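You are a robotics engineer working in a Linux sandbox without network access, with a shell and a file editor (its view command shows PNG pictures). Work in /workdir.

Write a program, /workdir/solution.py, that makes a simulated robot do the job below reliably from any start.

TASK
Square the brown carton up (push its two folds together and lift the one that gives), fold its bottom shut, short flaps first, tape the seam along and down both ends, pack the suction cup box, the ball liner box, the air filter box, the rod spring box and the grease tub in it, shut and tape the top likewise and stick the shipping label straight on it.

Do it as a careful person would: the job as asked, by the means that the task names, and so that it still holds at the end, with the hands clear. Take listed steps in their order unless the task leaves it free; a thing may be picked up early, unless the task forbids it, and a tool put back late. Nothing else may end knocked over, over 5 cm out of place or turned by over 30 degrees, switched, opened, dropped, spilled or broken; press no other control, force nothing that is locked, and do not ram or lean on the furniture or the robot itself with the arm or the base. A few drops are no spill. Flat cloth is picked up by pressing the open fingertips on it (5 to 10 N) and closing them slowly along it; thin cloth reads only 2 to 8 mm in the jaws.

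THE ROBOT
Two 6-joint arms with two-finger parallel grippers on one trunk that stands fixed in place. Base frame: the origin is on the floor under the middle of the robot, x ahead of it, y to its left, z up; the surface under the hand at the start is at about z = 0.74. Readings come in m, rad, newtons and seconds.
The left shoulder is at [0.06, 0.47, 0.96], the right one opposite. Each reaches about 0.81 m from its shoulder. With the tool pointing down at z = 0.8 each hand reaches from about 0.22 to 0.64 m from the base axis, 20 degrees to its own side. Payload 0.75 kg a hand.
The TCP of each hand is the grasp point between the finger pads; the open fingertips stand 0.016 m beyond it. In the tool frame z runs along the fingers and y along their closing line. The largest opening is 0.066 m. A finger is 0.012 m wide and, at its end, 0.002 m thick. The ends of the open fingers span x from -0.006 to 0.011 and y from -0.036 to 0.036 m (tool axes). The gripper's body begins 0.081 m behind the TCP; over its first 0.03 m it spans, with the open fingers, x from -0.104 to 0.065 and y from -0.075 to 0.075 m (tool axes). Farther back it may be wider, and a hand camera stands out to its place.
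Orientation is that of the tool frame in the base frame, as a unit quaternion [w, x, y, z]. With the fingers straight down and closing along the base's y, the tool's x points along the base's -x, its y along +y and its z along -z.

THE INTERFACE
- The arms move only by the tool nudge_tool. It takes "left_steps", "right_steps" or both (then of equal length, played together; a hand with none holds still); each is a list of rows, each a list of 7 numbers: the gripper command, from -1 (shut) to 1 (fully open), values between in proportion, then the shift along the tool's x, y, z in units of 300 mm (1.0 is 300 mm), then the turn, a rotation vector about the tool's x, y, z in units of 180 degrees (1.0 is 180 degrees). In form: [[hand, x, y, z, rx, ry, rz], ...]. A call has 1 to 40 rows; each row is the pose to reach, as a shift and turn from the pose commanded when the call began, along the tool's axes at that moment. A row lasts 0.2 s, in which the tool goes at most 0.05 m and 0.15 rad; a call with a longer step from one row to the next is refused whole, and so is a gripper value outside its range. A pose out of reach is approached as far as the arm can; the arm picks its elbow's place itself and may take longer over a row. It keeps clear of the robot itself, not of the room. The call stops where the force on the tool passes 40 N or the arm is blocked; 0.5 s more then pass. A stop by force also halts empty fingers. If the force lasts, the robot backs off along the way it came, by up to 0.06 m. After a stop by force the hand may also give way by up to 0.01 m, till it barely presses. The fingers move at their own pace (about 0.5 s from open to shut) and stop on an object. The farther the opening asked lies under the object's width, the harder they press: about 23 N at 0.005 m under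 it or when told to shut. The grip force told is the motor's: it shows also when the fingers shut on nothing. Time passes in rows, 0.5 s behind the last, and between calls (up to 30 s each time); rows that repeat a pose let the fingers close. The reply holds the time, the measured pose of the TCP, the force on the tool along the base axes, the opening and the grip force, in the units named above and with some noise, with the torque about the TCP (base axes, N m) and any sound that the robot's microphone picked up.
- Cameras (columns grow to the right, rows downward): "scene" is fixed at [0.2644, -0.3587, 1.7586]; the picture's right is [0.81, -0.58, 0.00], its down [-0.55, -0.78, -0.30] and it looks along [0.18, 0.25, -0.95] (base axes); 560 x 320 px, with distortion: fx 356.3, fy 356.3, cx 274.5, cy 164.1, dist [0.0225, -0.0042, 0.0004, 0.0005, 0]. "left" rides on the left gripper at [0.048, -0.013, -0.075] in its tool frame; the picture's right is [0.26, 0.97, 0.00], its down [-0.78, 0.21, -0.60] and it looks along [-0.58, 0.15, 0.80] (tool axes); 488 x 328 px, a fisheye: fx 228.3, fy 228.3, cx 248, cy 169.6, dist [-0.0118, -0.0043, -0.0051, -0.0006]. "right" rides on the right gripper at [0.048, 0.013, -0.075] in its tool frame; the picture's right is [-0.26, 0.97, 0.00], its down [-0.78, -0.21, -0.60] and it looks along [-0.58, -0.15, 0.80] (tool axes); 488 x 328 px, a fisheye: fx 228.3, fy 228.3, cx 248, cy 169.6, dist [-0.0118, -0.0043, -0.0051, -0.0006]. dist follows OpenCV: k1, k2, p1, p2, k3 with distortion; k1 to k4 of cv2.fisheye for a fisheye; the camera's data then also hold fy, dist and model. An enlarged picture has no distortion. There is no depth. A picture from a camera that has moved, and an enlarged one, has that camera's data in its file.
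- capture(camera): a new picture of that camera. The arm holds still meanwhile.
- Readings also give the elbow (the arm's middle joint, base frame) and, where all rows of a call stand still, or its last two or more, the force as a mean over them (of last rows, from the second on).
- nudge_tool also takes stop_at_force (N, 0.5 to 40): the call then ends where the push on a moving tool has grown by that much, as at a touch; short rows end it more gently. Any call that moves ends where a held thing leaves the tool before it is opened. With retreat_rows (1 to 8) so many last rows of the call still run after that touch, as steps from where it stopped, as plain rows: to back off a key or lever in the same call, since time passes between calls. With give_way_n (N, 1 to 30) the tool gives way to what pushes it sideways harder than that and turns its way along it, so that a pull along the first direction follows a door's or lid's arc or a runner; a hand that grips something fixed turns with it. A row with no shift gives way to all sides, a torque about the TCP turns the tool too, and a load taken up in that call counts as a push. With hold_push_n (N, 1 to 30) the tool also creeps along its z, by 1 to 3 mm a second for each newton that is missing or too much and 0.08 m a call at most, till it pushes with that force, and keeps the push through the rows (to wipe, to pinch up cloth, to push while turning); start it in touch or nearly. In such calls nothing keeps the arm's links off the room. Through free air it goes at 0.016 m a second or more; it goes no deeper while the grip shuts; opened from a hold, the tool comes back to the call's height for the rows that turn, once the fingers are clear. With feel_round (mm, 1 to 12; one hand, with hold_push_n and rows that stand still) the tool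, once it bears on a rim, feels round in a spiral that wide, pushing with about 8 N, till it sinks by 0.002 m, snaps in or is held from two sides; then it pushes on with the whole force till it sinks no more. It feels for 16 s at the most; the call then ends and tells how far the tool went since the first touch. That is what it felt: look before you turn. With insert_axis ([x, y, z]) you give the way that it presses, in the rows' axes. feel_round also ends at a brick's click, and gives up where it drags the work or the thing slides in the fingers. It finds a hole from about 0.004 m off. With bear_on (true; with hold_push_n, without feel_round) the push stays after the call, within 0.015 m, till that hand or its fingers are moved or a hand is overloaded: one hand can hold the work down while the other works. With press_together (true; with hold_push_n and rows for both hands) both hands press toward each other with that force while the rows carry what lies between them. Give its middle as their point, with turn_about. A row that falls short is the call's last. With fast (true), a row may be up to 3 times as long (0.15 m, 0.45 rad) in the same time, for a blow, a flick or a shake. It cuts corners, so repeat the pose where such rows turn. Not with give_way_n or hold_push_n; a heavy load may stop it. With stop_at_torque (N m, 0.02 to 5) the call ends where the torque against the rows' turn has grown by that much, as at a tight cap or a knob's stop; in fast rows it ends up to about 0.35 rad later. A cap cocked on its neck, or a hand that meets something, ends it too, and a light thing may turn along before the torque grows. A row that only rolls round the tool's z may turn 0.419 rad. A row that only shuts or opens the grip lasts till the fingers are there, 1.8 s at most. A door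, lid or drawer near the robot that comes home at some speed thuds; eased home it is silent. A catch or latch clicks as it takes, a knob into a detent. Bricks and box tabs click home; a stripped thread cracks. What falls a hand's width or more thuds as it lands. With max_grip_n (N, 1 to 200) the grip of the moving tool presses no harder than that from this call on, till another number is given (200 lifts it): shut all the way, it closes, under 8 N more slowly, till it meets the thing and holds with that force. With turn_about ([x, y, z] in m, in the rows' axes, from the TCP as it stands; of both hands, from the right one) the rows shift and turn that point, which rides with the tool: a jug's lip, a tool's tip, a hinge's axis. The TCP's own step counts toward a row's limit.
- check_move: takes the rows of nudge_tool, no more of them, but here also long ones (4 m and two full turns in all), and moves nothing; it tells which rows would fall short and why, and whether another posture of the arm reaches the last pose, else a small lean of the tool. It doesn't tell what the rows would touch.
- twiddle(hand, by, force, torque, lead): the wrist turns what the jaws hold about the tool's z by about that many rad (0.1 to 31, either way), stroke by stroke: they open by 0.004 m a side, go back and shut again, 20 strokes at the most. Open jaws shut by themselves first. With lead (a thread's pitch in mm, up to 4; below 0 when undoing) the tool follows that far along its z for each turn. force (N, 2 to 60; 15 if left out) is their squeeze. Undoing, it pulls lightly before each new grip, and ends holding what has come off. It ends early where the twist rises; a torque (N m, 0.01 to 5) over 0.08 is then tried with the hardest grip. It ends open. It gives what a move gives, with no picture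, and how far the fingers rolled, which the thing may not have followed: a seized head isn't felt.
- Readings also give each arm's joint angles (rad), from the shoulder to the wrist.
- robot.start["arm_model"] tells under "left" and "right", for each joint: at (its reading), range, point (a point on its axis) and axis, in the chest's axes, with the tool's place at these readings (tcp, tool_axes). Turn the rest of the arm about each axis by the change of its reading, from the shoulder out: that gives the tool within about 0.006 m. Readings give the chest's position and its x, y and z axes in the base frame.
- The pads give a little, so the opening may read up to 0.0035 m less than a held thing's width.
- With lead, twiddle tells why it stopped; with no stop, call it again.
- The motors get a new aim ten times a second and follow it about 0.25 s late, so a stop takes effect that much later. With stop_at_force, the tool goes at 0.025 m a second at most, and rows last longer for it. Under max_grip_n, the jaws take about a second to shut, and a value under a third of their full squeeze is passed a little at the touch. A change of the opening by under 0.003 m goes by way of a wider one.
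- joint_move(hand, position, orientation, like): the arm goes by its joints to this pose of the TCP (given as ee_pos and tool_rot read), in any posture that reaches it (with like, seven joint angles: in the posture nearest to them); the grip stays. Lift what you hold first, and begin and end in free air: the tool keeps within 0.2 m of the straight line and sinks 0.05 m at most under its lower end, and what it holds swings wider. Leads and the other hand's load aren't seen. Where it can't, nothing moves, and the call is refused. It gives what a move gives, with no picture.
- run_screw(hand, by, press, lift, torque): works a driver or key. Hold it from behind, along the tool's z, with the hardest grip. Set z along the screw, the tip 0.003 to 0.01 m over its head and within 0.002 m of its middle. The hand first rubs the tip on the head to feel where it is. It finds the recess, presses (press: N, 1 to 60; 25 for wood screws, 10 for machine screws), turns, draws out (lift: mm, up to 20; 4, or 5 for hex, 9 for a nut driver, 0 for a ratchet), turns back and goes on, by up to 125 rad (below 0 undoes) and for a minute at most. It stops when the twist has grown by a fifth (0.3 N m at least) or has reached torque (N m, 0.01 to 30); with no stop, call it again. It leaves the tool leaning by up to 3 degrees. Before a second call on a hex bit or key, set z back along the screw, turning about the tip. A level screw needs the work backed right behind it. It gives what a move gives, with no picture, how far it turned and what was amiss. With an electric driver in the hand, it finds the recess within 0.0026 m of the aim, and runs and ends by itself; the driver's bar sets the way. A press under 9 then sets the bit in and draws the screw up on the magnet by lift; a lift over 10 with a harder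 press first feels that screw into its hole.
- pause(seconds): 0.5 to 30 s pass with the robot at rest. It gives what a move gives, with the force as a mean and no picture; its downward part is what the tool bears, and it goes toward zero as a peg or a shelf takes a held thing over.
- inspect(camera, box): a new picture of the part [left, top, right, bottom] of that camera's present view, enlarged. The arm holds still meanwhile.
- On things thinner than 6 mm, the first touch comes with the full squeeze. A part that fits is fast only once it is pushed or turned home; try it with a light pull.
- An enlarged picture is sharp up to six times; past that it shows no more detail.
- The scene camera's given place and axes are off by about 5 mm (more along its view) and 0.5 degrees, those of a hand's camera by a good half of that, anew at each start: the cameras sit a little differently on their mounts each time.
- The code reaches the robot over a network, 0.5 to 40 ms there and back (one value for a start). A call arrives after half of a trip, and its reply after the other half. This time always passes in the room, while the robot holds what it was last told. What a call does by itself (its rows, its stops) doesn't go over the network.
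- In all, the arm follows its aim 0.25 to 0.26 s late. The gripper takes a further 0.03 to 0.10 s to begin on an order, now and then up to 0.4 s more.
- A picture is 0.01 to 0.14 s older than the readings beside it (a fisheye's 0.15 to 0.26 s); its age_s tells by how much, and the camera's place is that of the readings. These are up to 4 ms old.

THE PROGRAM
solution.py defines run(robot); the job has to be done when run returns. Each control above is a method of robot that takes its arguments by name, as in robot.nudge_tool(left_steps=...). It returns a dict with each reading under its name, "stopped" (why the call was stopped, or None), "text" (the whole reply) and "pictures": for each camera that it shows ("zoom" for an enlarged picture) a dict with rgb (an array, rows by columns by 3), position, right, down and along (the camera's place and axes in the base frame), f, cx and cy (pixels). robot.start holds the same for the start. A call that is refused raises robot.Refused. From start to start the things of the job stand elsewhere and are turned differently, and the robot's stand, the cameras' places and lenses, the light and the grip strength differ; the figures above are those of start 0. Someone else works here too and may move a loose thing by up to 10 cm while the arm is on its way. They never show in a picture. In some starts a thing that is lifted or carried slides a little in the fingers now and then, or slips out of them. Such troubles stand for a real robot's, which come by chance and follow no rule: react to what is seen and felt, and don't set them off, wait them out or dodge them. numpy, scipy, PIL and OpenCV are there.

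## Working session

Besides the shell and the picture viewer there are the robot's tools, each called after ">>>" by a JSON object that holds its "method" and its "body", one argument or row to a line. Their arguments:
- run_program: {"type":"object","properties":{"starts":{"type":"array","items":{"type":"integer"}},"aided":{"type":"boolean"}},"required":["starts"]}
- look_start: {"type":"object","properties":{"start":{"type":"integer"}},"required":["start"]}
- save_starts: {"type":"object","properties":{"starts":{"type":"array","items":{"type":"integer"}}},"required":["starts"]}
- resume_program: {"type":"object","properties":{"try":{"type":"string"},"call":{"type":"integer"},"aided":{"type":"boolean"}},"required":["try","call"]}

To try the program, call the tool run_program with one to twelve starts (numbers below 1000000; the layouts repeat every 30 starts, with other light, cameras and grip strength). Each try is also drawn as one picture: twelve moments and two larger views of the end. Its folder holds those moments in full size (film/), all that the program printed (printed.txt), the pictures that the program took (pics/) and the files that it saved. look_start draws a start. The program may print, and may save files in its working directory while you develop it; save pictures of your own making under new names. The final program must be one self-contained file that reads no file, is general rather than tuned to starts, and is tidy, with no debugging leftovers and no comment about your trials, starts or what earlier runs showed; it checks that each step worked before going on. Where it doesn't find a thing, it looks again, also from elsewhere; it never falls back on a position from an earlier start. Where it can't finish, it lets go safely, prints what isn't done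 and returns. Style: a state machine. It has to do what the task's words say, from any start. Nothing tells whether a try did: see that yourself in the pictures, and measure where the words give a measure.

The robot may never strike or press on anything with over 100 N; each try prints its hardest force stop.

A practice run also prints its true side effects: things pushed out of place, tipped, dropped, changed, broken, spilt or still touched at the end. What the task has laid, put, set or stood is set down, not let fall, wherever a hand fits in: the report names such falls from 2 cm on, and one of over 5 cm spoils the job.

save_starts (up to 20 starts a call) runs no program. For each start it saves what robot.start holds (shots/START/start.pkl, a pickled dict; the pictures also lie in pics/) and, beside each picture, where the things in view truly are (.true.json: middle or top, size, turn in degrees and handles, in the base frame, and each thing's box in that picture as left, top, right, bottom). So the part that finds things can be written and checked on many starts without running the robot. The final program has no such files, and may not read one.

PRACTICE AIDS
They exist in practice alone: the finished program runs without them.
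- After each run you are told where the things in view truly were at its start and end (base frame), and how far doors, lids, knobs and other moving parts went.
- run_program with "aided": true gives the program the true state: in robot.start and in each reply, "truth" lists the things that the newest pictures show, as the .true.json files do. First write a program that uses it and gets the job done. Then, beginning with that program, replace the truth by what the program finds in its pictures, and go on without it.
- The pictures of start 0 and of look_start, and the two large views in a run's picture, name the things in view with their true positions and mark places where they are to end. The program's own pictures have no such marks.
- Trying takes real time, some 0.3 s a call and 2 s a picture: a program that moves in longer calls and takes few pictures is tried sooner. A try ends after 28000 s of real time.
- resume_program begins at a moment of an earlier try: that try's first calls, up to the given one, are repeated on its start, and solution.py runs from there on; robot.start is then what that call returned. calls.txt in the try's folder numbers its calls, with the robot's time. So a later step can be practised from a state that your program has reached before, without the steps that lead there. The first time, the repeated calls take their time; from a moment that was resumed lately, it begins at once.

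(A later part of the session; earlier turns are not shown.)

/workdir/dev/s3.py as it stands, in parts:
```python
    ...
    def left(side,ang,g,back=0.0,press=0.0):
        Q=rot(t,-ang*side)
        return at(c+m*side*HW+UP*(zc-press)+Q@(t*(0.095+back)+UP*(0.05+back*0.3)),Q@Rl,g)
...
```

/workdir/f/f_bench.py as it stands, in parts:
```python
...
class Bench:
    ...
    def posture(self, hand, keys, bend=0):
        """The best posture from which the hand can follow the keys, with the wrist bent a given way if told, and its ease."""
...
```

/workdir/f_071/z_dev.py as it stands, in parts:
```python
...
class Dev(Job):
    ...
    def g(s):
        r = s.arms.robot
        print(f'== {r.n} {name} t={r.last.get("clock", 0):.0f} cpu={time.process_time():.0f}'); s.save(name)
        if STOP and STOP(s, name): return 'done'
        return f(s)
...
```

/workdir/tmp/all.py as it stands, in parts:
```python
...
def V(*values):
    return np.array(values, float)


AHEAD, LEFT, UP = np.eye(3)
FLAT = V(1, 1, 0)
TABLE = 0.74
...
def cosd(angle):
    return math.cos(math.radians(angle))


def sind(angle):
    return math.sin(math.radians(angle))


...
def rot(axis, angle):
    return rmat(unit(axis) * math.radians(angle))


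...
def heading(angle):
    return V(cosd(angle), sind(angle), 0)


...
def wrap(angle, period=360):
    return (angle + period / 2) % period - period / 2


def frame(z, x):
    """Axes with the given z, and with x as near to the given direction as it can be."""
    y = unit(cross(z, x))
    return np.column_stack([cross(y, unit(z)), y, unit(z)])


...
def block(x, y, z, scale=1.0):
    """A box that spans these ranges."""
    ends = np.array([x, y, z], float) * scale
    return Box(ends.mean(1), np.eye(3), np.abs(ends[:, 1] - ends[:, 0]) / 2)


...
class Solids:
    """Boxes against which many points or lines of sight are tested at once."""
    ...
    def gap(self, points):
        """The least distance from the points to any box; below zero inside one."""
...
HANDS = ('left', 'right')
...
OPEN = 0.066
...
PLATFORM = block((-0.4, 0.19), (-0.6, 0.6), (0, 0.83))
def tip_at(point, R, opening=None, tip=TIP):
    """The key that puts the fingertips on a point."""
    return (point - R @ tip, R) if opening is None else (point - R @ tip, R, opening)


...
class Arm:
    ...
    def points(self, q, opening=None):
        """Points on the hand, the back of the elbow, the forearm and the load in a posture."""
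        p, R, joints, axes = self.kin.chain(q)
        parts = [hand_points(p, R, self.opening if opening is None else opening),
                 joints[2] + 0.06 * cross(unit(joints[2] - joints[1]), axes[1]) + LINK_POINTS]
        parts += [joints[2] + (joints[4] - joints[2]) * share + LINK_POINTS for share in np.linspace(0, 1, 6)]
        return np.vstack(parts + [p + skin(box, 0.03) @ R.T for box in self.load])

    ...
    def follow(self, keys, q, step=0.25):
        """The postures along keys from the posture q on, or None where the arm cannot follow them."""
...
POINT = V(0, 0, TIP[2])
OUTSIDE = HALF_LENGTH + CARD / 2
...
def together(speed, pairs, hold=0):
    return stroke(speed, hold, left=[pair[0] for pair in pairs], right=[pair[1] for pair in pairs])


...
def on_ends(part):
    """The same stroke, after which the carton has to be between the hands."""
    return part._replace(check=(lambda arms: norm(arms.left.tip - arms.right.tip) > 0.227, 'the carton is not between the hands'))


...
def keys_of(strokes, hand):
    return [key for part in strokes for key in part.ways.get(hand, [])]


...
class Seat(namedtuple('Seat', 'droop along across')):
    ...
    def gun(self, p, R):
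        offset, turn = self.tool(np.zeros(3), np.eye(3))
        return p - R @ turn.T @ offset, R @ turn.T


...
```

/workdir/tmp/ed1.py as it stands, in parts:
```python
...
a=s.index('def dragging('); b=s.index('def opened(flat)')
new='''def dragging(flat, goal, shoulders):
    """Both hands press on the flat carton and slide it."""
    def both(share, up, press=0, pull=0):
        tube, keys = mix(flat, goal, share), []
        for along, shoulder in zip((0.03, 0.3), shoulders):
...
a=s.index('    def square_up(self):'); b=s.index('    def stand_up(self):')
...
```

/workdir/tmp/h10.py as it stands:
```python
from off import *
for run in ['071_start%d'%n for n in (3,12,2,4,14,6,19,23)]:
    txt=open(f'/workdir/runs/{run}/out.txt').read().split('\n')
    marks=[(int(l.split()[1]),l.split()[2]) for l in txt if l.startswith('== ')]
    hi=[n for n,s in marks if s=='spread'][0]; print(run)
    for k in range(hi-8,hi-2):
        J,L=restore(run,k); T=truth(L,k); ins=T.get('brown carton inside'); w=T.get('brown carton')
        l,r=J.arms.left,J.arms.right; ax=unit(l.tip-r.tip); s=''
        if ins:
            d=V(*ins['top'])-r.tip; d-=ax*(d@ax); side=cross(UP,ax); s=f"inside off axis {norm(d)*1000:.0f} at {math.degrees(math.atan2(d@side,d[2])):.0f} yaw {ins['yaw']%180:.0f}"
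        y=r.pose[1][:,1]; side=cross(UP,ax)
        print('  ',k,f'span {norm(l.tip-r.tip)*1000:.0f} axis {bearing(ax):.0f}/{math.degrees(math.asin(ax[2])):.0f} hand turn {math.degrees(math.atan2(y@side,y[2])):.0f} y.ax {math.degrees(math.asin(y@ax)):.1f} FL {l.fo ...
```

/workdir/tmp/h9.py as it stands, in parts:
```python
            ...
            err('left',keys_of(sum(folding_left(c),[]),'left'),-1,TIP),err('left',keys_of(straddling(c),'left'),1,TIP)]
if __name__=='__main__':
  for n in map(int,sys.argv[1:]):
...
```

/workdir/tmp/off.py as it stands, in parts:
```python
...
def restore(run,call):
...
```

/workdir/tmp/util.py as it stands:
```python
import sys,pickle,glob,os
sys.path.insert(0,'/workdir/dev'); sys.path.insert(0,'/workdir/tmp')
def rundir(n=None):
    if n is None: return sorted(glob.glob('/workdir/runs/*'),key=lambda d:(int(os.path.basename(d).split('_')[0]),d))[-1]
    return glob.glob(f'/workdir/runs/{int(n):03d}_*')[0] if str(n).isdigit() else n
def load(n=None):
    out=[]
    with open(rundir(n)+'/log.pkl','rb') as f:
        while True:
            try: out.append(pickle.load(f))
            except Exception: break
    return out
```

```bash
cd /workdir/tmp; cat > i1.py <<'EOF'
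from off import *
J,L=restore('071_start3',304)
def tipping(start, end, top, tilts=(-45, 45), cone=30, cap=110):
    (a, first), (b, last) = start, end
    def both(share, z, tilt, gap=-0.004):
        yaw = first + share * wrap(last - first)
        t, centre, keys = heading(yaw), (a + share * (b - a)) * FLAT + UP * z, []
        for inward, facing, turn, cn, opening in ((-t, -t, tilt, cone, OPEN), (t, heading(min(yaw, cap)), 0.15 * tilt - 12, 27, 0)):
            side = rot(facing * (facing @ t and np.sign(facing @ t)), turn) @ UP
            R = frame(facing * cosd(cn) - side * sind(cn), -side)
            keys.append((*tip_at(centre - inward * (OUTSIDE + gap), R, opening, POINT), inward * 8 * (gap < 0)))
        return keys
    low, high = a[2], b[2]
    carry = [both(share, np.interp(share, (0.15, 0.45, 0.8, 1), (low + 0.04, top, top, high + 0.015)),
                  np.interp(share,(0.15,1),tilts)) for share in np.linspace(0.15, 1, 7)]
    return [together(0.1, [both(0, low + 0.08, tilts[0], 0.035), both(0, low, tilts[0], 0.025)]), 
            on_ends(together(0.03, [both(0, low, tilts[0], 0), both(0, low, tilts[0])], 1)),
            together(0.08, carry), on_ends(together(0.03, [both(1, high, tilts[1])], 1)),
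            together(0.04, [both(1, high, tilts[1], 0), both(1, high, tilts[1], 0.025)]), together(0.1, [both(1, high + 0.08, 30, 0.04)])]
room=[PLATFORM,block((0.21,1.2),(-1,1),(0,TABLE))]
def rep(st):
    s=''
    for h in HANDS:
        arm=J.arms[h]; keys=keys_of(st,h); q,e=J.posture(h,keys)
        if q is None: s+=f' {h[0]}:--------'; continue
        way=arm.follow(keys,q); g=min(Solids(room).gap(arm.points(w,0.066 if h=="left" else 0)) for w in way)
        s+=f' {h[0]}{"+" if q[4]>0 else "-"}{e:5.2f}/{g*1000:3.0f}'
    return s
if __name__=='__main__':
  for tilts,cone,cap in (((-45,45),30,110),((-45,45),30,104),((-30,55),35,110),((-20,60),40,110)):
    print('tilts',tilts,'cone',cone,'cap',cap)
    for x,y,yaw in ((0.385,-0.15,145),(0.40,-0.15,150),(0.43,-0.155,146),(0.43,-0.19,155),(0.36,-0.117,139),(0.322,-0.08,134),(0.35,-0.17,152)):
        print('  ',x,y,yaw,rep(tipping((V(x,y,0.854),yaw),(V(0.42,-0.13,0.823),110),0.9,tilts,cone,cap)))
    for x,y,yaw in ((0.41,-0.155,128),(0.43,-0.155,128),(0.41,-0.155,122)):
        print('   second',rep(tipping((V(0.42,-0.13,0.823),110),(V(x,y,0.81),yaw),0.87,tilts,cone,cap)))
EOF
python3 i1.py
```

```text
tilts (-45, 45) cone 30 cap 110
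   0.385 -0.15 145  l- 0.10/ -6 r+ 0.35/ 64
   0.4 -0.15 150  l- 0.11/ -6 r+ 0.34/ 64
   0.43 -0.155 146  l- 0.07/ -3 r+ 0.27/ 64
   0.43 -0.19 155  l:-------- r+ 0.24/ 64
   0.36 -0.117 139  l- 0.11/-12 r+ 0.30/ 64
   0.322 -0.08 134  l- 0.14/-12 r+ 0.22/ 64
   0.35 -0.17 152  l- 0.09/-12 r+ 0.28/ 64
   second  l- 0.12/ 34 r+ 0.22/ 51
   second  l- 0.11/ 34 r+ 0.22/ 51
   second  l- 0.13/ 34 r+ 0.22/ 51
tilts (-45, 45) cone 30 cap 104
   0.385 -0.15 145  l- 0.10/ -6 r+ 0.32/ 64
   0.4 -0.15 150  l- 0.11/ -6 r+ 0.38/ 64
   0.43 -0.155 146  l- 0.07/ -3 r+ 0.33/ 64
   0.43 -0.19 155  l:-------- r+ 0.30/ 64
   0.36 -0.117 139  l- 0.11/-12 r+ 0.26/ 64
   0.322 -0.08 134  l- 0.14/-12 r- 0.35/ 64
   0.35 -0.17 152  l- 0.09/-12 r- 0.35/ 64
   second  l- 0.12/ 34 r- 0.33/ 51
   second  l- 0.11/ 34 r+ 0.19/ 51
   second  l- 0.13/ 34 r- 0.33/ 51
tilts (-30, 55) cone 35 cap 110
   0.385 -0.15 145  l:-------- r+ 0.38/ 65
   0.4 -0.15 150  l:-------- r+ 0.33/ 65
   0.43 -0.155 146  l:-------- r+ 0.26/ 65
   0.43 -0.19 155  l:-------- r+ 0.23/ 65
   0.36 -0.117 139  l:-------- r+ 0.35/ 65
   0.322 -0.08 134  l- 0.06/  3 r+ 0.28/ 65
   0.35 -0.17 152  l:-------- r+ 0.33/ 65
   second  l--0.01/ 30 r+ 0.27/ 52
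   second  l--0.02/ 30 r+ 0.22/ 52
   second  l:-------- r+ 0.27/ 52
tilts (-20, 60) cone 40 cap 110
   0.385 -0.15 145  l+ 0.01/ 19 r+ 0.37/ 65
   0.4 -0.15 150  l:-------- r+ 0.33/ 65
   0.43 -0.155 146  l:-------- r+ 0.26/ 65
   0.43 -0.19 155  l:-------- r+ 0.22/ 65
   0.36 -0.117 139  l+-0.07/ 15 r+ 0.37/ 65
   0.322 -0.08 134  l+-0.12/ 10 r+ 0.31/ 65
   0.35 -0.17 152  l+-0.06/ 11 r+ 0.36/ 65
   second  l+-0.14/ 29 r+ 0.27/ 52
   second  l+-0.13/ 29 r+ 0.21/ 52
   second  l+-0.10/ 29 r+ 0.30/ 52
```

```bash
cd /workdir/tmp; python3 h10.py 2>&1 | head -60; grep -h "^== .* stand_up" -A14 ../runs/071_start3/out.txt ../runs/071_start12/out.txt| cut -c1-250
```

```text
071_start3
   311 span 273 axis 145/-0 hand turn -90 y.ax -0.5 FL -1 FR 6 w 66 inside off axis 60 at -2 yaw 145
   312 span 246 axis 145/0 hand turn -90 y.ax -2.3 FL 16 FR -14 w 66 inside off axis 61 at -1 yaw 145
   313 span 245 axis 118/-2 hand turn -80 y.ax -2.2 FL 3 FR -13 w 66 inside off axis 55 at -2 yaw 118
   314 span 244 axis 116/-2 hand turn 73 y.ax 0.1 FL 4 FR -13 w 66 inside off axis 62 at 116 yaw 113
   315 span 244 axis 116/-2 hand turn 89 y.ax 0.2 FL 5 FR -13 w 66 inside off axis 62 at 134 yaw 114
   316 span 244 axis 127/-1 hand turn 91 y.ax 1.8 FL 17 FR -6 w 66 inside off axis 59 at 127 yaw 124
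071_start12
   308 span 272 axis 147/-0 hand turn -90 y.ax 0.3 FL -1 FR 6 w 66 inside off axis 59 at 2 yaw 147
   309 span 245 axis 148/0 hand turn -90 y.ax -2.2 FL 14 FR -14 w 66 inside off axis 60 at 0 yaw 148
   310 span 243 axis 117/-2 hand turn -80 y.ax -1.7 FL 1 FR -12 w 66 inside off axis 54 at -1 yaw 118
   311 span 242 axis 115/-2 hand turn 73 y.ax -0.8 FL 2 FR -11 w 66 inside off axis 56 at 131 yaw 113
   312 span 242 axis 115/-1 hand turn 90 y.ax -0.6 FL 4 FR -11 w 66 inside off axis 56 at 149 yaw 113
   313 span 242 axis 125/-2 hand turn 90 y.ax -0.5 FL 12 FR -5 w 66 inside off axis 56 at 149 yaw 123
071_start2
   266 span 273 axis 147/0 hand turn -90 y.ax -0.4 FL -2 FR 8 w 66 inside off axis 59 at 4 yaw 146
   267 span 245 axis 146/0 hand turn -90 y.ax -1.9 FL 16 FR -16 w 66 inside off axis 61 at 4 yaw 147
   268 span 243 axis 117/-1 hand turn -80 y.ax -1.3 FL 1 FR -12 w 66 inside off axis 53 at 3 yaw 118
   269 span 242 axis 116/-1 hand turn 73 y.ax -0.3 FL 3 FR -11 w 66 inside off axis 57 at 127 yaw 114
   270 span 242 axis 116/-1 hand turn 89 y.ax -0.1 FL 2 FR -11 w 66 inside off axis 55 at 144 yaw 114
   271 span 243 axis 126/-1 hand turn 90 y.ax 0.0 FL 15 FR -5 w 66 inside off axis 56 at 144 yaw 124
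071_start4
   317 span 271 axis 147/-1 hand turn -90 y.ax 0.2 FL 1 FR 7 w 66 inside off axis 60 at -2 yaw 147
   318 span 246 axis 148/0 hand turn -90 y.ax -2.3 FL 14 FR -15 w 66 inside off axis 61 at -3 yaw 148
   319 span 244 axis 118/-1 hand turn -80 y.ax -2.2 FL 3 FR -12 w 66 inside off axis 53 at -5 yaw 118
   320 span 243 axis 116/-2 hand turn 73 y.ax -0.2 FL 3 FR -12 w 66 inside off axis 54 at 124 yaw 113
   321 span 243 axis 116/-1 hand turn 89 y.ax -0.0 FL 4 FR -13 w 66 inside off axis 54 at 142 yaw 114
   322 span 244 axis 127/-2 hand turn 91 y.ax 2.0 FL 14 FR -5 w 66 
071_start14
   381 span 273 axis 134/0 hand turn -90 y.ax -0.1 FL -0 FR -0 w 66 inside off axis 60 at 1 yaw 132
   382 span 249 axis 136/1 hand turn -90 y.ax -3.2 FL 17 FR -12 w 66 inside off axis 62 at 0 yaw 133
   383 span 247 axis 118/-1 hand turn -80 y.ax -2.6 FL 6 FR -13 w 66 inside off axis 54 at -2 yaw 117
   384 span 246 axis 116/-2 hand turn 73 y.ax 0.5 FL 3 FR -12 w 66 inside off axis 57 at 120 yaw 112
   385 span 246 axis 116/-1 hand turn 90 y.ax 0.5 FL 5 FR -13 w 66 inside off axis 57 at 138 yaw 113
   386 span 246 axis 127/-3 hand turn 91 y.ax 1.0 FL 16 FR -6 w 66 inside off axis 55 at 137 yaw 123
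071_start6
   298 span 273 axis 138/-0 hand turn -90 y.ax 0.1 FL -1 FR 4 w 66 inside off axis 60 at 5 yaw 139
   299 span 245 axis 140/0 hand turn -90 y.ax -2.5 FL 15 FR -12 w 66 inside off axis 62 at 6 yaw 139
   300 span 244 axis 118/-1 hand turn -80 y.ax -2.2 FL 4 FR -13 w 66 inside off axis 56 at 7 yaw 117
   301 span 244 axis 117/-2 hand turn 73 y.ax 0.5 FL 3 FR -12 w 66 inside off axis 65 at 113 yaw 113
   302 span 244 axis 117/-1 hand turn 90 y.ax 0.8 FL 5 FR -11 w 66 inside off axis 64 at 130 yaw 114
   303 span 243 axis 127/-2 hand turn 91 y.ax 2.0 FL 16 FR -6 w 66 inside off axis 63 at 119 yaw 123
071_start19
   297 span 274 axis 134/-0 hand turn -90 y.ax 0.2 FL -2 FR -0 w 66 inside off axis 60 at 2 yaw 134
   298 span 249 axis 136/0 hand turn -90 y.ax -3.3 FL 17 FR -13 w 66 inside off axis 63 at 3 yaw 134
   299 span 247 axis 118/-1 hand turn -80 y.ax -3.1 FL 4 FR -13 w 66 inside off axis 55 at 1 yaw 118
   300 span 248 axis 117/-1 hand turn 73 y.ax 1.0 FL 7 FR -13 w 66 inside off axis 64 at 104 yaw 112
   301 span 247 axis 117/-1 hand turn 90 y.ax 1.8 FL 7 FR -12 w 66 inside off axis 63 at 105 yaw 113
   302 span 246 axis 127/-2 hand turn 90 y.ax 1.6 FL 15 FR -6 w 66 inside off axis 62 at 100 yaw 124
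071_start23
   287 span 274 axis 138/-0 hand turn -90 y.ax 0.9 FL 0 FR 4 w 66 inside off axis 61 at 4 yaw 139
   288 span 249 axis 141/0 hand turn -90 y.ax -3.5 FL 15 FR -13 w 66 inside off axis 62 at 3 yaw 141
   289 span 250 axis 118/-1 hand turn -80 y.ax -3.8 FL 6 FR -14 w 66 inside off axis 53 at -1 yaw 119
   290 span 250 axis 117/-2 hand turn 73 y.ax 0.8 FL 6 FR -14 w 66 inside off axis 63 at 110 yaw 113
   291 span 250 axis 117/-2 hand turn 90 y.ax 1.4 FL 6 FR -12 w 66 inside off axis 61 at 122 yaw 114
   292 span 248 axis 127/-2 hand turn 90 y.ax 2.2 FL 17 FR -5 w 66 inside off axis 61 at 108 yaw 124
== 186 stand_up t=240 cpu=19
  187 s R (331 -459 1065) lag(0 1 1) F(4 1 3) w66 
  188 SEE opened carton (360 -110) yaw -85.1 angle 84 ERR (-3 -1) -0.1 true lw83 lb-0 lt-0 bb0 rb0 bw97 rw83 bt0 q 0.47 cpu 0.6
  190 s L (360 -81 902) lag(1 1 1) F(-3 5 2) w66 
  192 s R (385 -389 901) lag(0 1 0) F(-0 1 2) w66 >> rb0 rt-0
  193 m L (361 -91 822) lag(1 1 0) F(-3 5 3) w66 | R (381 -380 822) lag(-2 0 1) F(-3 1 2) w0 
  194 m L (366 -118 823) lag(3 2 2) F(-6 21 6) w66 | R (386 -359 823) lag(4 -7 2) F(4 -13 -3) w0 >> C(333 -243 824)95 lw90
  195 m L (381 -1 882) lag(-3 1 -3) F(-8 13 1) w66 | R (438 -236 885) lag(4 -8 0) F(-2 -11 1) w0 >> C(411 -119 933)103
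  196 m L (383 -0 869) lag(-1 2 -1) F(-6 13 2) w66 | R (439 -236 871) lag(5 -8 1) F(4 -11 2) w0 >> C(413 -119 919)102
  197 m L (377 25 869) lag(-2 -1 -2) F(5 -4 -3) w66 | R (440 -256 871) lag(-1 1 1) F(-6 0 2) w0 >> C(410 -117 916)102
  198 m L (376 42 949) lag(1 1 -1) F(6 -3 -2) w66 | R (442 -270 948) lag(-2 1 -1) F(1 0 -3) w0 
== 198 fold_short t=263 cpu=20
  199 SEE carton (408 -120) yaw 101 skew 0 flaps [0. 0. 0. 0.] ERR (-2 -3) -0.7 true rb0 lb-0 rw89 lw89 rt-0 lt-0 bb0 fb0 q 0.47 cpu 0.7
  200 s L (373 45 1023) lag(1 2 -3) F(1 -1 -3) w66 
  202 s L (396 22 1028) lag(1 1 -0) F(-5 5 -1) w66 
--
== 181 stand_up t=228 cpu=17
  182 s R (330 -460 1064) lag(-0 -0 -0) F(1 0 -3) w66 
  183 SEE opened carton (386 -176) yaw -92.1 angle 84 ERR (1 -0) -0.1 true lw83 lb-0 lt-0 bw97 bb0 rb0 rw83 bt0 q 0.69 cpu 0.7
  185 s L (389 -148 904) lag(0 0 2) F(-2 6 2) w66 
  187 s R (377 -456 901) lag(0 1 0) F(0 -0 1) w66 >> rb0 rt0
  188 m L (389 -156 825) lag(1 2 4) F(-2 5 3) w66 | R (375 -447 822) lag(-2 0 2) F(-2 -0 2) w0 
  189 m L (392 -184 825) lag(5 3 4) F(-4 21 7) w66 | R (380 -423 823) lag(2 -5 2) F(2 -15 -3) w0 >> C(339 -304 824)88 lw90
  190 m L (384 0 884) lag(-0 2 -2) F(-2 9 2) w66 | R (437 -235 885) lag(2 -7 -0) F(-3 -10 0) w0 >> C(408 -119 935)101
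  191 m L (383 1 868) lag(-1 3 -2) F(-3 10 2) w66 | R (437 -234 870) lag(3 -6 1) F(2 -11 2) w0 >> C(408 -118 920)102
  192 m L (377 26 869) lag(-2 -1 -2) F(4 -4 -3) w66 | R (440 -256 870) lag(-0 0 0) F(-5 0 2) w0 >> C(406 -117 916)102
  193 m L (378 41 949) lag(2 0 -1) F(4 -4 -2) w66 | R (442 -269 949) lag(-1 2 -1) F(0 1 -3) w0 
== 193 fold_short t=253 cpu=18
  194 SEE carton (405 -115) yaw 102 skew -0 flaps [0. 0. 0. 0.] ERR (-1 2) 0.1 true rb0 lb-0 rw89 lw89 lt-0 rt0 bb0 fb0 q 0.56 cpu 0.7
  195 s L (374 44 1024) lag(2 1 -2) F(3 -2 -2) w66 
  197 s L (392 26 1027) lag(2 0 -1) F(-2 3 -1) w66 
```

```bash
cd /workdir/tmp; cat > i2.py <<'EOF'
from i1 import *
for tilts,cone,cap in (((-25,55),25,110),((-15,60),25,110),((-15,60),20,110),((0,60),25,110),((-30,55),18,110),((-45,45),20,110)):
    print('tilts',tilts,'cone',cone,'cap',cap)
    for x,y,yaw in ((0.385,-0.15,145),(0.43,-0.155,146),(0.43,-0.19,155),(0.36,-0.117,139),(0.322,-0.08,134)):
        print('  ',x,y,yaw,rep(tipping((V(x,y,0.854),yaw),(V(0.42,-0.13,0.823),108),0.9,tilts,cone,cap)))
EOF
python3 i2.py; grep -n "range" ../start0/*.json | head -3; python3 - <<'EOF'
from off import *
J,L=restore('071_start3',304)
print(J.arms.left.kin.limits)
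print(J.near,J.left,{g.name:b.centre.round(3) for g,b in J.goods.items()},J.gun[0],J.label.centre)
EOF
```

```text
tilts (-25, 55) cone 25 cap 110
   0.385 -0.15 145  l- 0.24/ -5 r+ 0.40/ 65
   0.43 -0.155 146  l- 0.22/  8 r+ 0.26/ 65
   0.43 -0.19 155  l- 0.09/ -1 r+ 0.22/ 65
   0.36 -0.117 139  l- 0.28/ -5 r+ 0.37/ 65
   0.322 -0.08 134  l- 0.32/ -5 r+ 0.30/ 65
tilts (-15, 60) cone 25 cap 110
   0.385 -0.15 145  l- 0.25/ -2 r+ 0.39/ 65
   0.43 -0.155 146  l- 0.21/  9 r+ 0.25/ 65
   0.43 -0.19 155  l- 0.16/  3 r+ 0.22/ 65
   0.36 -0.117 139  l- 0.28/ -2 r+ 0.40/ 65
   0.322 -0.08 134  l- 0.31/ -2 r+ 0.33/ 65
tilts (-15, 60) cone 20 cap 110
   0.385 -0.15 145  l- 0.31/-11 r+ 0.39/ 65
   0.43 -0.155 146  l- 0.31/  8 r+ 0.25/ 65
   0.43 -0.19 155  l- 0.15/ -3 r+ 0.22/ 65
   0.36 -0.117 139  l- 0.31/-11 r+ 0.40/ 65
   0.322 -0.08 134  l- 0.31/-11 r+ 0.33/ 65
tilts (0, 60) cone 25 cap 110
   0.385 -0.15 145  l- 0.26/  4 r+ 0.38/ 65
   0.43 -0.155 146  l- 0.23/ 14 r+ 0.24/ 65
   0.43 -0.19 155  l- 0.22/  6 r+ 0.21/ 65
   0.36 -0.117 139  l- 0.31/  4 r+ 0.40/ 65
   0.322 -0.08 134  l- 0.31/  4 r+ 0.38/ 65
tilts (-30, 55) cone 18 cap 110
   0.385 -0.15 145  l- 0.33/-14 r+ 0.40/ 65
   0.43 -0.155 146  l- 0.33/ -1 r+ 0.26/ 65
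   0.43 -0.19 155  l- 0.08/ -5 r+ 0.23/ 65
   0.36 -0.117 139  l- 0.33/-17 r+ 0.35/ 65
   0.322 -0.08 134  l- 0.33/-17 r+ 0.28/ 65
tilts (-45, 45) cone 20 cap 110
   0.385 -0.15 145  l- 0.31/-18 r+ 0.35/ 64
   0.43 -0.155 146  l- 0.27/-13 r+ 0.27/ 64
   0.43 -0.19 155  l:-------- r+ 0.24/ 64
   0.36 -0.117 139  l- 0.36/-18 r+ 0.30/ 64
   0.322 -0.08 134  l- 0.36/-21 r+ 0.22/ 64
[[-3.054  3.054]
 [-1.815  1.222]
 [ 0.035  3.107]
 [-3.054  3.054]
 [-1.833  2.199]
 [-3.054  3.054]]
0.27000000000000013 0.27499999999999986 {'ball liner box': array([0.421, 0.174, 0.755]), 'suction cup box': array([0.549, 0.185, 0.76 ]), 'rod spring box': array([0.33 , 0.23 , 0.754]), 'grease tub': array([ 0.672, -0.3  ,  0.759]), 'air filter box': array([ 0.583, -0.271,  0.76 ])} [ 0.638 -0.46   0.772] [0.661 0.148 0.815]grep: ../start0/*.json: No such file or directory
```

```bash
cd /workdir/tmp; cat h11.py; python3 h11.py 071_start3:0 071_start3:1 071_start12:0 071_start12:1 071_start14:0 071_start14:1 071_start23:0 071_start2:0 071_start4:0 071_start6:0 071_start19:0 2>&1 | cut -c1-200
```

```text
from off import *
import re
for spec in sys.argv[1:]:
    run,idx=spec.split(':'); txt=open(f'/workdir/runs/{run}/out.txt').read().split('\n')
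    marks=[(int(l.split()[1]),l.split()[2]) for l in txt if l.startswith('== ')]
    i=[i for i,(n,s) in enumerate(marks) if s=='tape'][int(idx)]; lo,hi=marks[i][0],marks[i+1][0]
    seg=txt[txt.index([l for l in txt if l.startswith(f'== {lo} tape')][0]):]
    seat=Seat(*map(float,re.findall(r'=(-?[\d.]+)',[l for l in seg if 'SEAT' in l][0])[:3])); print(spec,[round(v,3) for v in seat])
    see=[l for l in seg if 'SEE carton' in l][0]; k0=int(see.split()[0]); print(see[:90])
    for k in range(k0+2,min(hi,k0+21)):
        J,L=restore(run,k)
        if 'right_steps' not in L[k][1]: continue
        c,yaw,_=true_carton(truth(L,k)); C=J.carton._replace(x=c[0],y=c[1],yaw=yaw); a=J.arms.right
        p,R=seat.gun(*a.pose); T=truth(L,k).get('red tape gun'); d=p-C.at(up=CARD/2)
        e=(V(*T['centre'])-(p+R@(ROLL-V(0.0345,0.0077,0)))) if T else np.zeros(3)
        lean=math.degrees(math.atan2(-R[:,0]@C.along,-R[2,0])); snd=''.join(w[0] for l in L[k][2]['text'].split('\n') if l.startswith('heard') for w in l[7:].split(', '))
        print(f"  {k} roller {d@C.along*1000:.0f} {d@C.across*1000:.0f} {d[2]*1000:.0f} lean {lean:.0f} F {a.force@C.along:.0f} {a.force[2]:.0f} w {a.width*1000:.0f} err {e@C.along*1000:.0f} {e@C.across*1000:.0f} {e[2]*1000:.0f} C {c[0]*1000:.0f} {c[1]*1000:.0f} {yaw:.0f} {snd}")
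071_start3:0 [53.375, -0.198, -0.01]
  275 SEE carton (389 -152) yaw 144 skew -1 flaps [90. 90. 90. 90.] ERR (-2 1) -1.0 true l
  277 roller -148 -7 42 lean 13 F 3 -7 w 22 err -0 3 4 C 391 -153 145 
  278 roller -152 -4 48 lean 14 F 1 -7 w 22 err -1 3 5 C 391 -153 145 
  279 roller -150 -1 -56 lean 0 F 4 -5 w 22 err -1 3 5 C 391 -153 145 
  280 roller -115 0 -58 lean 1 F -9 -3 w 22 err -4 3 6 C 391 -153 145 
  281 roller -112 1 -8 lean 6 F -5 -7 w 22 err -5 2 5 C 391 -153 145 rrr
  282 roller -119 -7 -3 lean 14 F -5 -0 w 22 err -3 3 4 C 391 -153 145 
  283 roller -42 -0 6 lean 16 F -3 4 w 22 err -3 2 5 C 391 -153 145 rrrr
  290 roller 84 1 3 lean 38 F -3 -2 w 22 err -2 3 4 C 392 -151 145 rrrrr
  291 roller 117 -0 3 lean 45 F -5 -4 w 22 err -1 3 4 C 392 -151 145 r
  292 roller 159 1 -11 lean 80 F -8 -3 w 22 err -1 2 -0 C 392 -151 145 
  293 roller 126 2 -15 lean 80 F 12 -6 w 22 err -2 3 -1 C 392 -152 145 r
  294 roller 125 4 -63 lean 80 F 5 -1 w 22 err -1 3 -1 C 392 -152 145 rr
  295 roller 167 2 53 lean 54 F 3 -6 w 22 err 0 3 -1 C 392 -152 145 s
071_start3:1 [53.375, -0.198, -0.01]
  593 SEE carton (438 -140) yaw 148 skew 0 flaps [90. 90. 90. 90.] ERR (-3 -1) 0.1 true lt
  595 roller -151 -3 47 lean 14 F 2 -5 w 22 err -1 2 3 C 441 -140 148 
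  596 roller -149 -3 46 lean 13 F 1 -4 w 22 err -1 2 2 C 441 -140 148 
  597 roller -148 -5 -61 lean 0 F 7 -6 w 22 err -1 3 3 C 441 -140 148 
  598 roller -109 -1 -65 lean 0 F -12 -3 w 23 err -6 3 4 C 441 -140 148 r
  599 roller -107 -0 -16 lean 6 F -10 -5 w 23 err -7 2 4 C 441 -140 148 srrr
  600 roller -116 -12 -13 lean 14 F -7 -2 w 22 err -5 3 3 C 441 -140 148 
  601 roller -44 -2 3 lean 16 F -3 4 w 23 err -6 3 4 C 441 -140 148 rr
  608 roller 80 -4 -1 lean 39 F -3 -0 w 22 err -4 3 4 C 441 -140 148 rrrrrr
  609 roller 114 -4 -2 lean 46 F -4 -2 w 22 err -3 2 3 C 441 -140 148 r
  610 roller 160 -7 -15 lean 71 F -6 -2 w 22 err -4 3 -1 C 441 -140 148 
  611 roller 127 -5 -18 lean 71 F 9 -8 w 22 err -4 2 -3 C 441 -140 148 sr
  612 roller 124 -6 -62 lean 71 F 3 -1 w 22 err -3 3 -4 C 441 -140 148 rsr
  613 roller 165 -4 48 lean 55 F 1 -7 w 22 err -2 2 -4 C 441 -140 148 s
071_start12:0 [52.75, -0.195, -0.005]
  274 SEE carton (394 -151) yaw 147 skew -1 flaps [90. 90. 90. 90.] ERR (1 0) 0.7 true lb9
  276 roller -152 -2 43 lean 13 F 4 -8 w 22 err 0 -2 4 C 393 -151 146 
  277 roller -154 2 44 lean 14 F 3 -7 w 22 err 1 -2 4 C 393 -151 146 
  278 roller -155 3 -57 lean 0 F 5 -6 w 22 err -1 -2 5 C 393 -151 146 
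  279 roller -122 1 -57 lean 1 F -10 -2 w 22 err -3 -2 4 C 393 -151 146 
  280 roller -116 10 -0 lean 7 F -5 -3 w 22 err -3 -1 5 C 393 -151 146 rrr
  281 roller -121 -2 -4 lean 14 F -6 -1 w 22 err -1 -2 4 C 393 -151 146 
  282 roller -45 2 7 lean 17 F -3 2 w 22 err -1 -1 4 C 394 -151 146 rrr
  288 roller 80 -2 5 lean 39 F -3 -0 w 22 err 1 0 3 C 395 -148 146 rrrrr
  289 roller 112 -2 5 lean 46 F -5 -1 w 22 err 1 -0 2 C 395 -148 146 rr
  290 roller 157 -4 -10 lean 80 F -6 -2 w 22 err 1 1 -1 C 395 -148 146 
  291 roller 126 1 -12 lean 81 F 12 -6 w 22 err 0 -0 -2 C 397 -150 147 r
  292 roller 127 1 -62 lean 80 F 6 -1 w 22 err -0 -0 -2 C 398 -151 147 rr
  293 roller 167 1 53 lean 54 F -0 -6 w 22 err 2 -0 -1 C 398 -151 147 s
  294 roller 5 -1 119 lean 25 F 0 -10 w 22 err 2 -1 1 C 398 -151 147 
071_start12:1 [52.625, -0.195, -0.005]
  547 SEE carton (435 -141) yaw 144 skew 4 flaps [90. 90. 90. 90.] ERR (1 1) -0.6 true lt9
  549 roller -151 -4 44 lean 13 F 3 -6 w 22 err -0 -2 4 C 434 -142 145 
  550 roller -153 1 46 lean 14 F 1 -4 w 22 err 0 -3 3 C 434 -142 145 
  551 roller -150 1 -57 lean 0 F 4 -5 w 22 err -2 -3 4 C 434 -142 145 
  552 roller -118 1 -60 lean 1 F -10 -4 w 22 err -4 -2 4 C 434 -142 145 r
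  553 roller -112 5 -3 lean 7 F -9 -2 w 22 err -3 -2 5 C 434 -142 145 srrrr
  554 roller -118 -5 -4 lean 14 F -6 -2 w 22 err -2 -2 4 C 434 -142 145 
  555 roller -41 1 4 lean 16 F -3 3 w 22 err -2 -2 4 C 434 -142 145 rrr
  561 roller 84 5 3 lean 38 F -3 0 w 22 err -0 -0 1 C 434 -142 145 rrrrrr
  562 roller 117 3 3 lean 45 F -4 -2 w 22 err -1 -0 1 C 434 -142 145 r
  563 roller 163 2 -12 lean 70 F -6 -2 w 22 err -1 1 -1 C 434 -142 145 
  564 roller 127 2 -15 lean 70 F 10 -5 w 22 err 0 -0 -1 C 434 -142 145 r
  565 roller 126 2 -60 lean 70 F 4 -1 w 22 err -1 -0 -2 C 434 -142 145 rsr
  566 roller 165 2 52 lean 54 F 0 -7 w 22 err -0 -0 -2 C 434 -142 145 s
  567 roller 4 2 115 lean 24 F 0 -8 w 22 err 1 -1 1 C 434 -142 145 
071_start14:0 [52.25, -0.2, -0.006]
  333 SEE carton (390 -157) yaw 145 skew -2 flaps [90. 90. 90. 90.] ERR (-0 0) 0.2 true lb
  335 roller -150 1 45 lean 13 F 2 -9 w 22 err 4 -1 4 C 390 -157 145 
  336 roller -153 1 -55 lean 0 F 6 -7 w 22 err 3 -1 4 C 390 -157 145 
  337 roller -117 3 -56 lean 1 F -10 -3 w 22 err -1 -0 5 C 390 -157 145 
  338 roller -114 2 -5 lean 6 F -5 -6 w 23 err -1 0 5 C 390 -157 145 r
  339 roller -119 -4 -1 lean 14 F -6 -0 w 22 err -0 -0 3 C 390 -157 145 
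  340 roller -44 0 8 lean 16 F -4 4 w 22 err 0 -0 3 C 390 -157 145 rrr
  346 roller 78 -0 7 lean 38 F -4 0 w 22 err -1 3 1 C 392 -155 145 rrrrrr
  347 roller 111 -3 6 lean 45 F -4 -2 w 22 err -2 3 1 C 392 -155 145 rr
  348 roller 157 -5 -11 lean 80 F -7 -3 w 22 err -2 6 -2 C 392 -155 145 
  349 roller 126 -1 -14 lean 80 F 12 -6 w 22 err -2 4 -4 C 394 -157 146 r
  350 roller 127 -1 -63 lean 80 F 2 -2 w 22 err -2 4 -3 C 395 -158 146 rr
  351 roller 167 -0 53 lean 54 F 1 -7 w 22 err 0 5 -4 C 395 -158 146 s
  352 roller 6 -2 122 lean 24 F 0 -9 w 22 err 3 1 -2 C 395 -158 146 
071_start14:1 [56.125, -0.206, 0.0]
  704 SEE carton (435 -145) yaw 146 skew 2 flaps [90. 90. 90. 90.] ERR (-1 1) 1.4 true lt9
  706 roller -149 -1 42 lean 13 F 4 -6 w 22 err 2 -2 -1 C 436 -146 145 
  707 roller -152 3 49 lean 14 F 3 -6 w 22 err 2 -2 -0 C 436 -146 145 
  708 roller -151 1 -56 lean 0 F 6 -6 w 22 err 1 -3 1 C 436 -146 145 
  709 roller -111 3 -58 lean 0 F -10 -3 w 23 err -5 -1 1 C 436 -146 145 
  710 roller -111 5 -9 lean 6 F -10 -3 w 23 err -4 -1 1 C 436 -146 145 rsr
  711 roller -119 -5 -4 lean 13 F -6 -2 w 22 err -3 -1 -1 C 436 -146 145 
  712 roller -46 1 8 lean 16 F -3 4 w 22 err -3 -1 -1 C 436 -146 145 srr
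  718 roller 77 -0 5 lean 38 F -3 0 w 22 err -5 1 -2 C 436 -146 145 rrrrrrr
  719 roller 114 -3 4 lean 46 F -5 -2 w 22 err -6 2 -1 C 436 -146 145 r
  720 roller 158 -5 -11 lean 70 F -6 -3 w 22 err -7 5 -4 C 436 -146 145 
  721 roller 125 -5 -15 lean 70 F 10 -7 w 23 err -7 7 -10 C 436 -146 145 sr
  722 roller 126 -4 -61 lean 70 F 2 -2 w 23 err -7 6 -9 C 437 -147 145 rsr
  723 roller 165 -4 54 lean 54 F 0 -8 w 23 err -4 7 -11 C 437 -147 145 s
  724 roller 5 -1 119 lean 24 F 0 -8 w 23 err 3 3 -9 C 437 -147 145 
071_start23:0 [52.75, -0.204, 0.002]
  240 SEE carton (396 -149) yaw 148 skew -2 flaps [90. 90. 90. 90.] ERR (-1 5) 0.6 true lb
  242 roller -151 3 50 lean 14 F 4 -9 w 22 err -0 -7 2 C 397 -154 147 
  243 roller -152 5 -56 lean 0 F 6 -7 w 22 err -0 -7 1 C 397 -154 147 
  244 roller -119 5 -57 lean 1 F -10 -2 w 22 err -3 -7 1 C 397 -154 147 
  245 roller -116 7 -8 lean 7 F -7 -7 w 22 err -4 -8 1 C 397 -154 147 rrr
  246 roller -118 1 -3 lean 14 F -6 -0 w 22 err -3 -7 1 C 397 -154 147 
  247 roller -44 5 8 lean 16 F -3 4 w 22 err -4 -8 3 C 397 -154 147 r
  253 roller 83 3 2 lean 38 F -4 -3 w 22 err -4 -7 5 C 398 -152 147 rrrrr
  254 roller 118 1 2 lean 45 F -4 -4 w 22 err -3 -6 4 C 398 -152 147 
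  255 roller 162 -0 -11 lean 80 F -6 -3 w 22 err -1 -7 3 C 398 -152 147 s
  256 roller 127 4 -13 lean 80 F 12 -7 w 22 err -1 -6 2 C 399 -153 148 r
  257 roller 128 5 -61 lean 81 F 5 -1 w 22 err -1 -6 2 C 400 -154 148 rr
  258 roller 169 6 57 lean 54 F 1 -7 w 22 err -2 -8 2 C 400 -154 148 s
  259 roller 6 2 120 lean 25 F 0 -9 w 22 err -2 -9 0 C 400 -154 148 
071_start2:0 [54.25, -0.193, -0.01]
  232 SEE carton (422 -152) yaw 145 skew -1 flaps [90. 90. 90. 90.] ERR (6 3) 0.2 true lb9
  234 roller -154 5 48 lean 13 F 5 -9 w 22 err 3 -6 2 C 417 -155 145 
  235 roller -154 5 -55 lean -0 F 5 -6 w 22 err 3 -6 2 C 417 -155 145 
  236 roller -121 8 -58 lean 0 F -11 -1 w 22 err 1 -5 3 C 417 -155 145 
  237 roller -119 9 -7 lean 6 F -8 -6 w 22 err 0 -5 4 C 417 -155 145 rrr
  238 roller -122 0 -4 lean 13 F -6 -1 w 22 err 1 -5 2 C 417 -155 145 
  239 roller -49 4 7 lean 16 F -4 4 w 22 err 2 -5 3 C 416 -154 146 rr
  245 roller 75 4 5 lean 38 F -4 -1 w 22 err 2 -4 3 C 418 -152 146 rrrrrr
  246 roller 110 3 4 lean 45 F -2 -2 w 22 err 3 -5 3 C 418 -152 146 rr
  247 roller 153 2 -13 lean 80 F -8 -3 w 22 err 3 -4 1 C 418 -152 146 
  248 roller 123 2 -16 lean 80 F 12 -6 w 22 err 3 -4 -1 C 420 -154 146 r
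  249 roller 124 3 -63 lean 80 F 5 -1 w 22 err 3 -4 -1 C 421 -155 146 rr
  250 roller 164 4 53 lean 54 F 4 -6 w 22 err 3 -4 1 C 421 -155 146 s
  251 roller 3 2 118 lean 24 F -0 -11 w 22 err 3 -5 0 C 421 -155 146 
071_start4:0 [53.375, -0.202, -0.004]
  284 SEE carton (392 -145) yaw 146 skew -2 flaps [90. 90. 90. 90.] ERR (-1 -2) -0.2 true 
  286 roller -153 -3 48 lean 13 F 3 -9 w 22 err -0 2 -2 C 393 -143 146 
  287 roller -151 -3 -55 lean 0 F 5 -6 w 22 err 0 3 -3 C 393 -143 146 
  288 roller -120 -1 -57 lean 1 F -10 -3 w 22 err -3 2 -3 C 393 -143 146 
  289 roller -116 -1 -8 lean 6 F -6 -7 w 22 err -4 3 -2 C 393 -143 146 rrr
  290 roller -119 -8 -5 lean 13 F -6 -2 w 22 err -3 3 -2 C 393 -143 146 
  291 roller -45 0 12 lean 17 F -2 7 w 22 err -2 1 -1 C 393 -143 146 rrr
  297 roller 76 -1 8 lean 38 F -3 1 w 22 err -2 1 -2 C 394 -141 146 rrrrrr
  298 roller 112 -2 7 lean 46 F -4 -1 w 22 err -3 -0 -1 C 394 -141 146 rr
  299 roller 159 -5 -12 lean 80 F -7 -4 w 22 err -4 -0 -3 C 394 -141 146 
  300 roller 129 -2 -14 lean 80 F 11 -6 w 22 err -4 -1 -3 C 397 -144 147 r
  301 roller 129 -1 -62 lean 80 F 6 -1 w 22 err -4 -1 -4 C 398 -145 147 rr
  302 roller 169 1 54 lean 54 F 3 -6 w 22 err -2 -1 -5 C 398 -145 147 s
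  303 roller 8 -2 119 lean 24 F -0 -11 w 22 err 0 0 -5 C 398 -145 147 
071_start6:0 [53.25, -0.197, -0.005]
  234 SEE carton (396 -151) yaw 144 skew -1 flaps [90. 90. 90. 90.] ERR (5 2) -1.0 true lb
  236 roller -152 3 44 lean 13 F 2 -4 w 22 err 3 -6 5 C 391 -153 145 
  237 roller -156 1 43 lean 14 F 3 -7 w 22 err 3 -6 4 C 391 -153 145 
  238 roller -154 -1 -58 lean 0 F 3 -6 w 22 err 3 -6 5 C 391 -153 145 
  239 roller -124 0 -60 lean 1 F -10 -3 w 22 err 0 -5 5 C 391 -153 145 
  240 roller -122 -0 -12 lean 6 F -7 -6 w 22 err 1 -5 6 C 391 -153 145 rrr
  241 roller -123 -6 -7 lean 14 F -5 -1 w 22 err 1 -6 5 C 391 -153 145 
  242 roller -50 3 5 lean 17 F -4 4 w 22 err 0 -5 6 C 391 -153 145 rr
  248 roller 74 4 2 lean 39 F -4 -1 w 22 err 1 -3 4 C 392 -151 145 rrrrr
  249 roller 107 4 1 lean 46 F -4 -4 w 22 err 2 -3 5 C 392 -151 145 r
  250 roller 152 5 -10 lean 81 F -6 -3 w 22 err 2 -2 1 C 392 -151 145 
  251 roller 124 7 -14 lean 81 F 12 -7 w 22 err 3 -2 0 C 396 -154 146 r
  252 roller 125 8 -62 lean 81 F 6 -1 w 22 err 2 -2 0 C 397 -155 146 rr
  253 roller 164 8 52 lean 54 F 2 -7 w 22 err 2 -2 2 C 397 -155 146 s
  254 roller 4 1 118 lean 25 F -0 -10 w 22 err 2 -5 1 C 397 -155 146 
071_start19:0 [53.875, -0.194, -0.009]
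  223 SEE carton (389 -152) yaw 146 skew -1 flaps [90. 90. 90. 90.] ERR (4 -2) 0.0 true lb
  225 roller -156 -1 45 lean 13 F 2 -5 w 22 err 5 2 2 C 385 -150 146 
  226 roller -158 1 45 lean 13 F 0 -2 w 22 err 6 3 2 C 385 -150 146 
  227 roller -156 -2 -59 lean 0 F 5 -6 w 22 err 4 2 3 C 385 -150 146 
  228 roller -122 -1 -61 lean 1 F -9 -3 w 22 err 1 3 3 C 385 -150 146 
  229 roller -120 -0 -9 lean 6 F -6 -6 w 23 err 1 2 3 C 385 -150 146 rrr
  230 roller -124 -9 -7 lean 14 F -5 -1 w 22 err 2 3 2 C 385 -150 146 
  231 roller -52 -1 7 lean 17 F -3 5 w 23 err 2 2 3 C 385 -150 146 rr
  237 roller 72 -2 3 lean 39 F -4 0 w 22 err 4 1 2 C 387 -148 146 rrrrr
  238 roller 109 -2 2 lean 46 F -4 -3 w 22 err 3 1 2 C 387 -148 146 r
  239 roller 151 -1 -10 lean 81 F -6 -3 w 22 err 2 1 -3 C 387 -148 146 
  240 roller 123 2 -14 lean 81 F 10 -6 w 22 err 2 1 -3 C 391 -152 148 r
  241 roller 123 4 -63 lean 81 F 4 -2 w 22 err 2 2 -4 C 391 -153 148 rr
  242 roller 164 6 53 lean 55 F 2 -7 w 22 err 4 1 -4 C 391 -153 148 s
  243 roller 3 0 116 lean 25 F 1 -9 w 22 err 6 2 -2 C 391 -153 148 
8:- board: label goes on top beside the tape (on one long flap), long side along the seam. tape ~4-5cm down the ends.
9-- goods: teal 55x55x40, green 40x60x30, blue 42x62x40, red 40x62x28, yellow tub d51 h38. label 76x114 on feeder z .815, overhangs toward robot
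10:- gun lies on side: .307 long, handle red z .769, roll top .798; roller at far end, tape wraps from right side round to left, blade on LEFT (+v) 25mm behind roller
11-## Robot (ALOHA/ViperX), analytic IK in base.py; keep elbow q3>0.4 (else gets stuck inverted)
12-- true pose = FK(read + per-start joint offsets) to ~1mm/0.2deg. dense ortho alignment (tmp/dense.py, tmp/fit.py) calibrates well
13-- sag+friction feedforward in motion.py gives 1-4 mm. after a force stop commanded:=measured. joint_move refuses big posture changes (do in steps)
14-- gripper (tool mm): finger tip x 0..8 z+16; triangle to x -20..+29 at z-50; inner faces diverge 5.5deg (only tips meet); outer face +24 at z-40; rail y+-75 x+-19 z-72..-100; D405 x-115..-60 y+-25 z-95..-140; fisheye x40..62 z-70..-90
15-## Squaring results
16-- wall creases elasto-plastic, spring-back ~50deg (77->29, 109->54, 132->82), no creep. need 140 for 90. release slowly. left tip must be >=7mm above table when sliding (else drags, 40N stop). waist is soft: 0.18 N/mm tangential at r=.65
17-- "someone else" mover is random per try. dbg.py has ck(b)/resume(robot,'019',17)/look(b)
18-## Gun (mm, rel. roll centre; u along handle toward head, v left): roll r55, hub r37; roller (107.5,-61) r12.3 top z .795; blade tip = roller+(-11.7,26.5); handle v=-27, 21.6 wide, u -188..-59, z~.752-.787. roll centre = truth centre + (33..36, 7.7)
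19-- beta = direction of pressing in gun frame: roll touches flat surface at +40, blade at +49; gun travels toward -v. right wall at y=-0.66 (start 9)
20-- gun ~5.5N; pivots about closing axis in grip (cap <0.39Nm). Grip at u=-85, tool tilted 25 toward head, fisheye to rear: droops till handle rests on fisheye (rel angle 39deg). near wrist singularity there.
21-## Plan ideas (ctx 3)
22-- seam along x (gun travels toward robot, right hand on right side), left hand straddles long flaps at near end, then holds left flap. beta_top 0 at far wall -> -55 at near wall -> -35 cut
--
```

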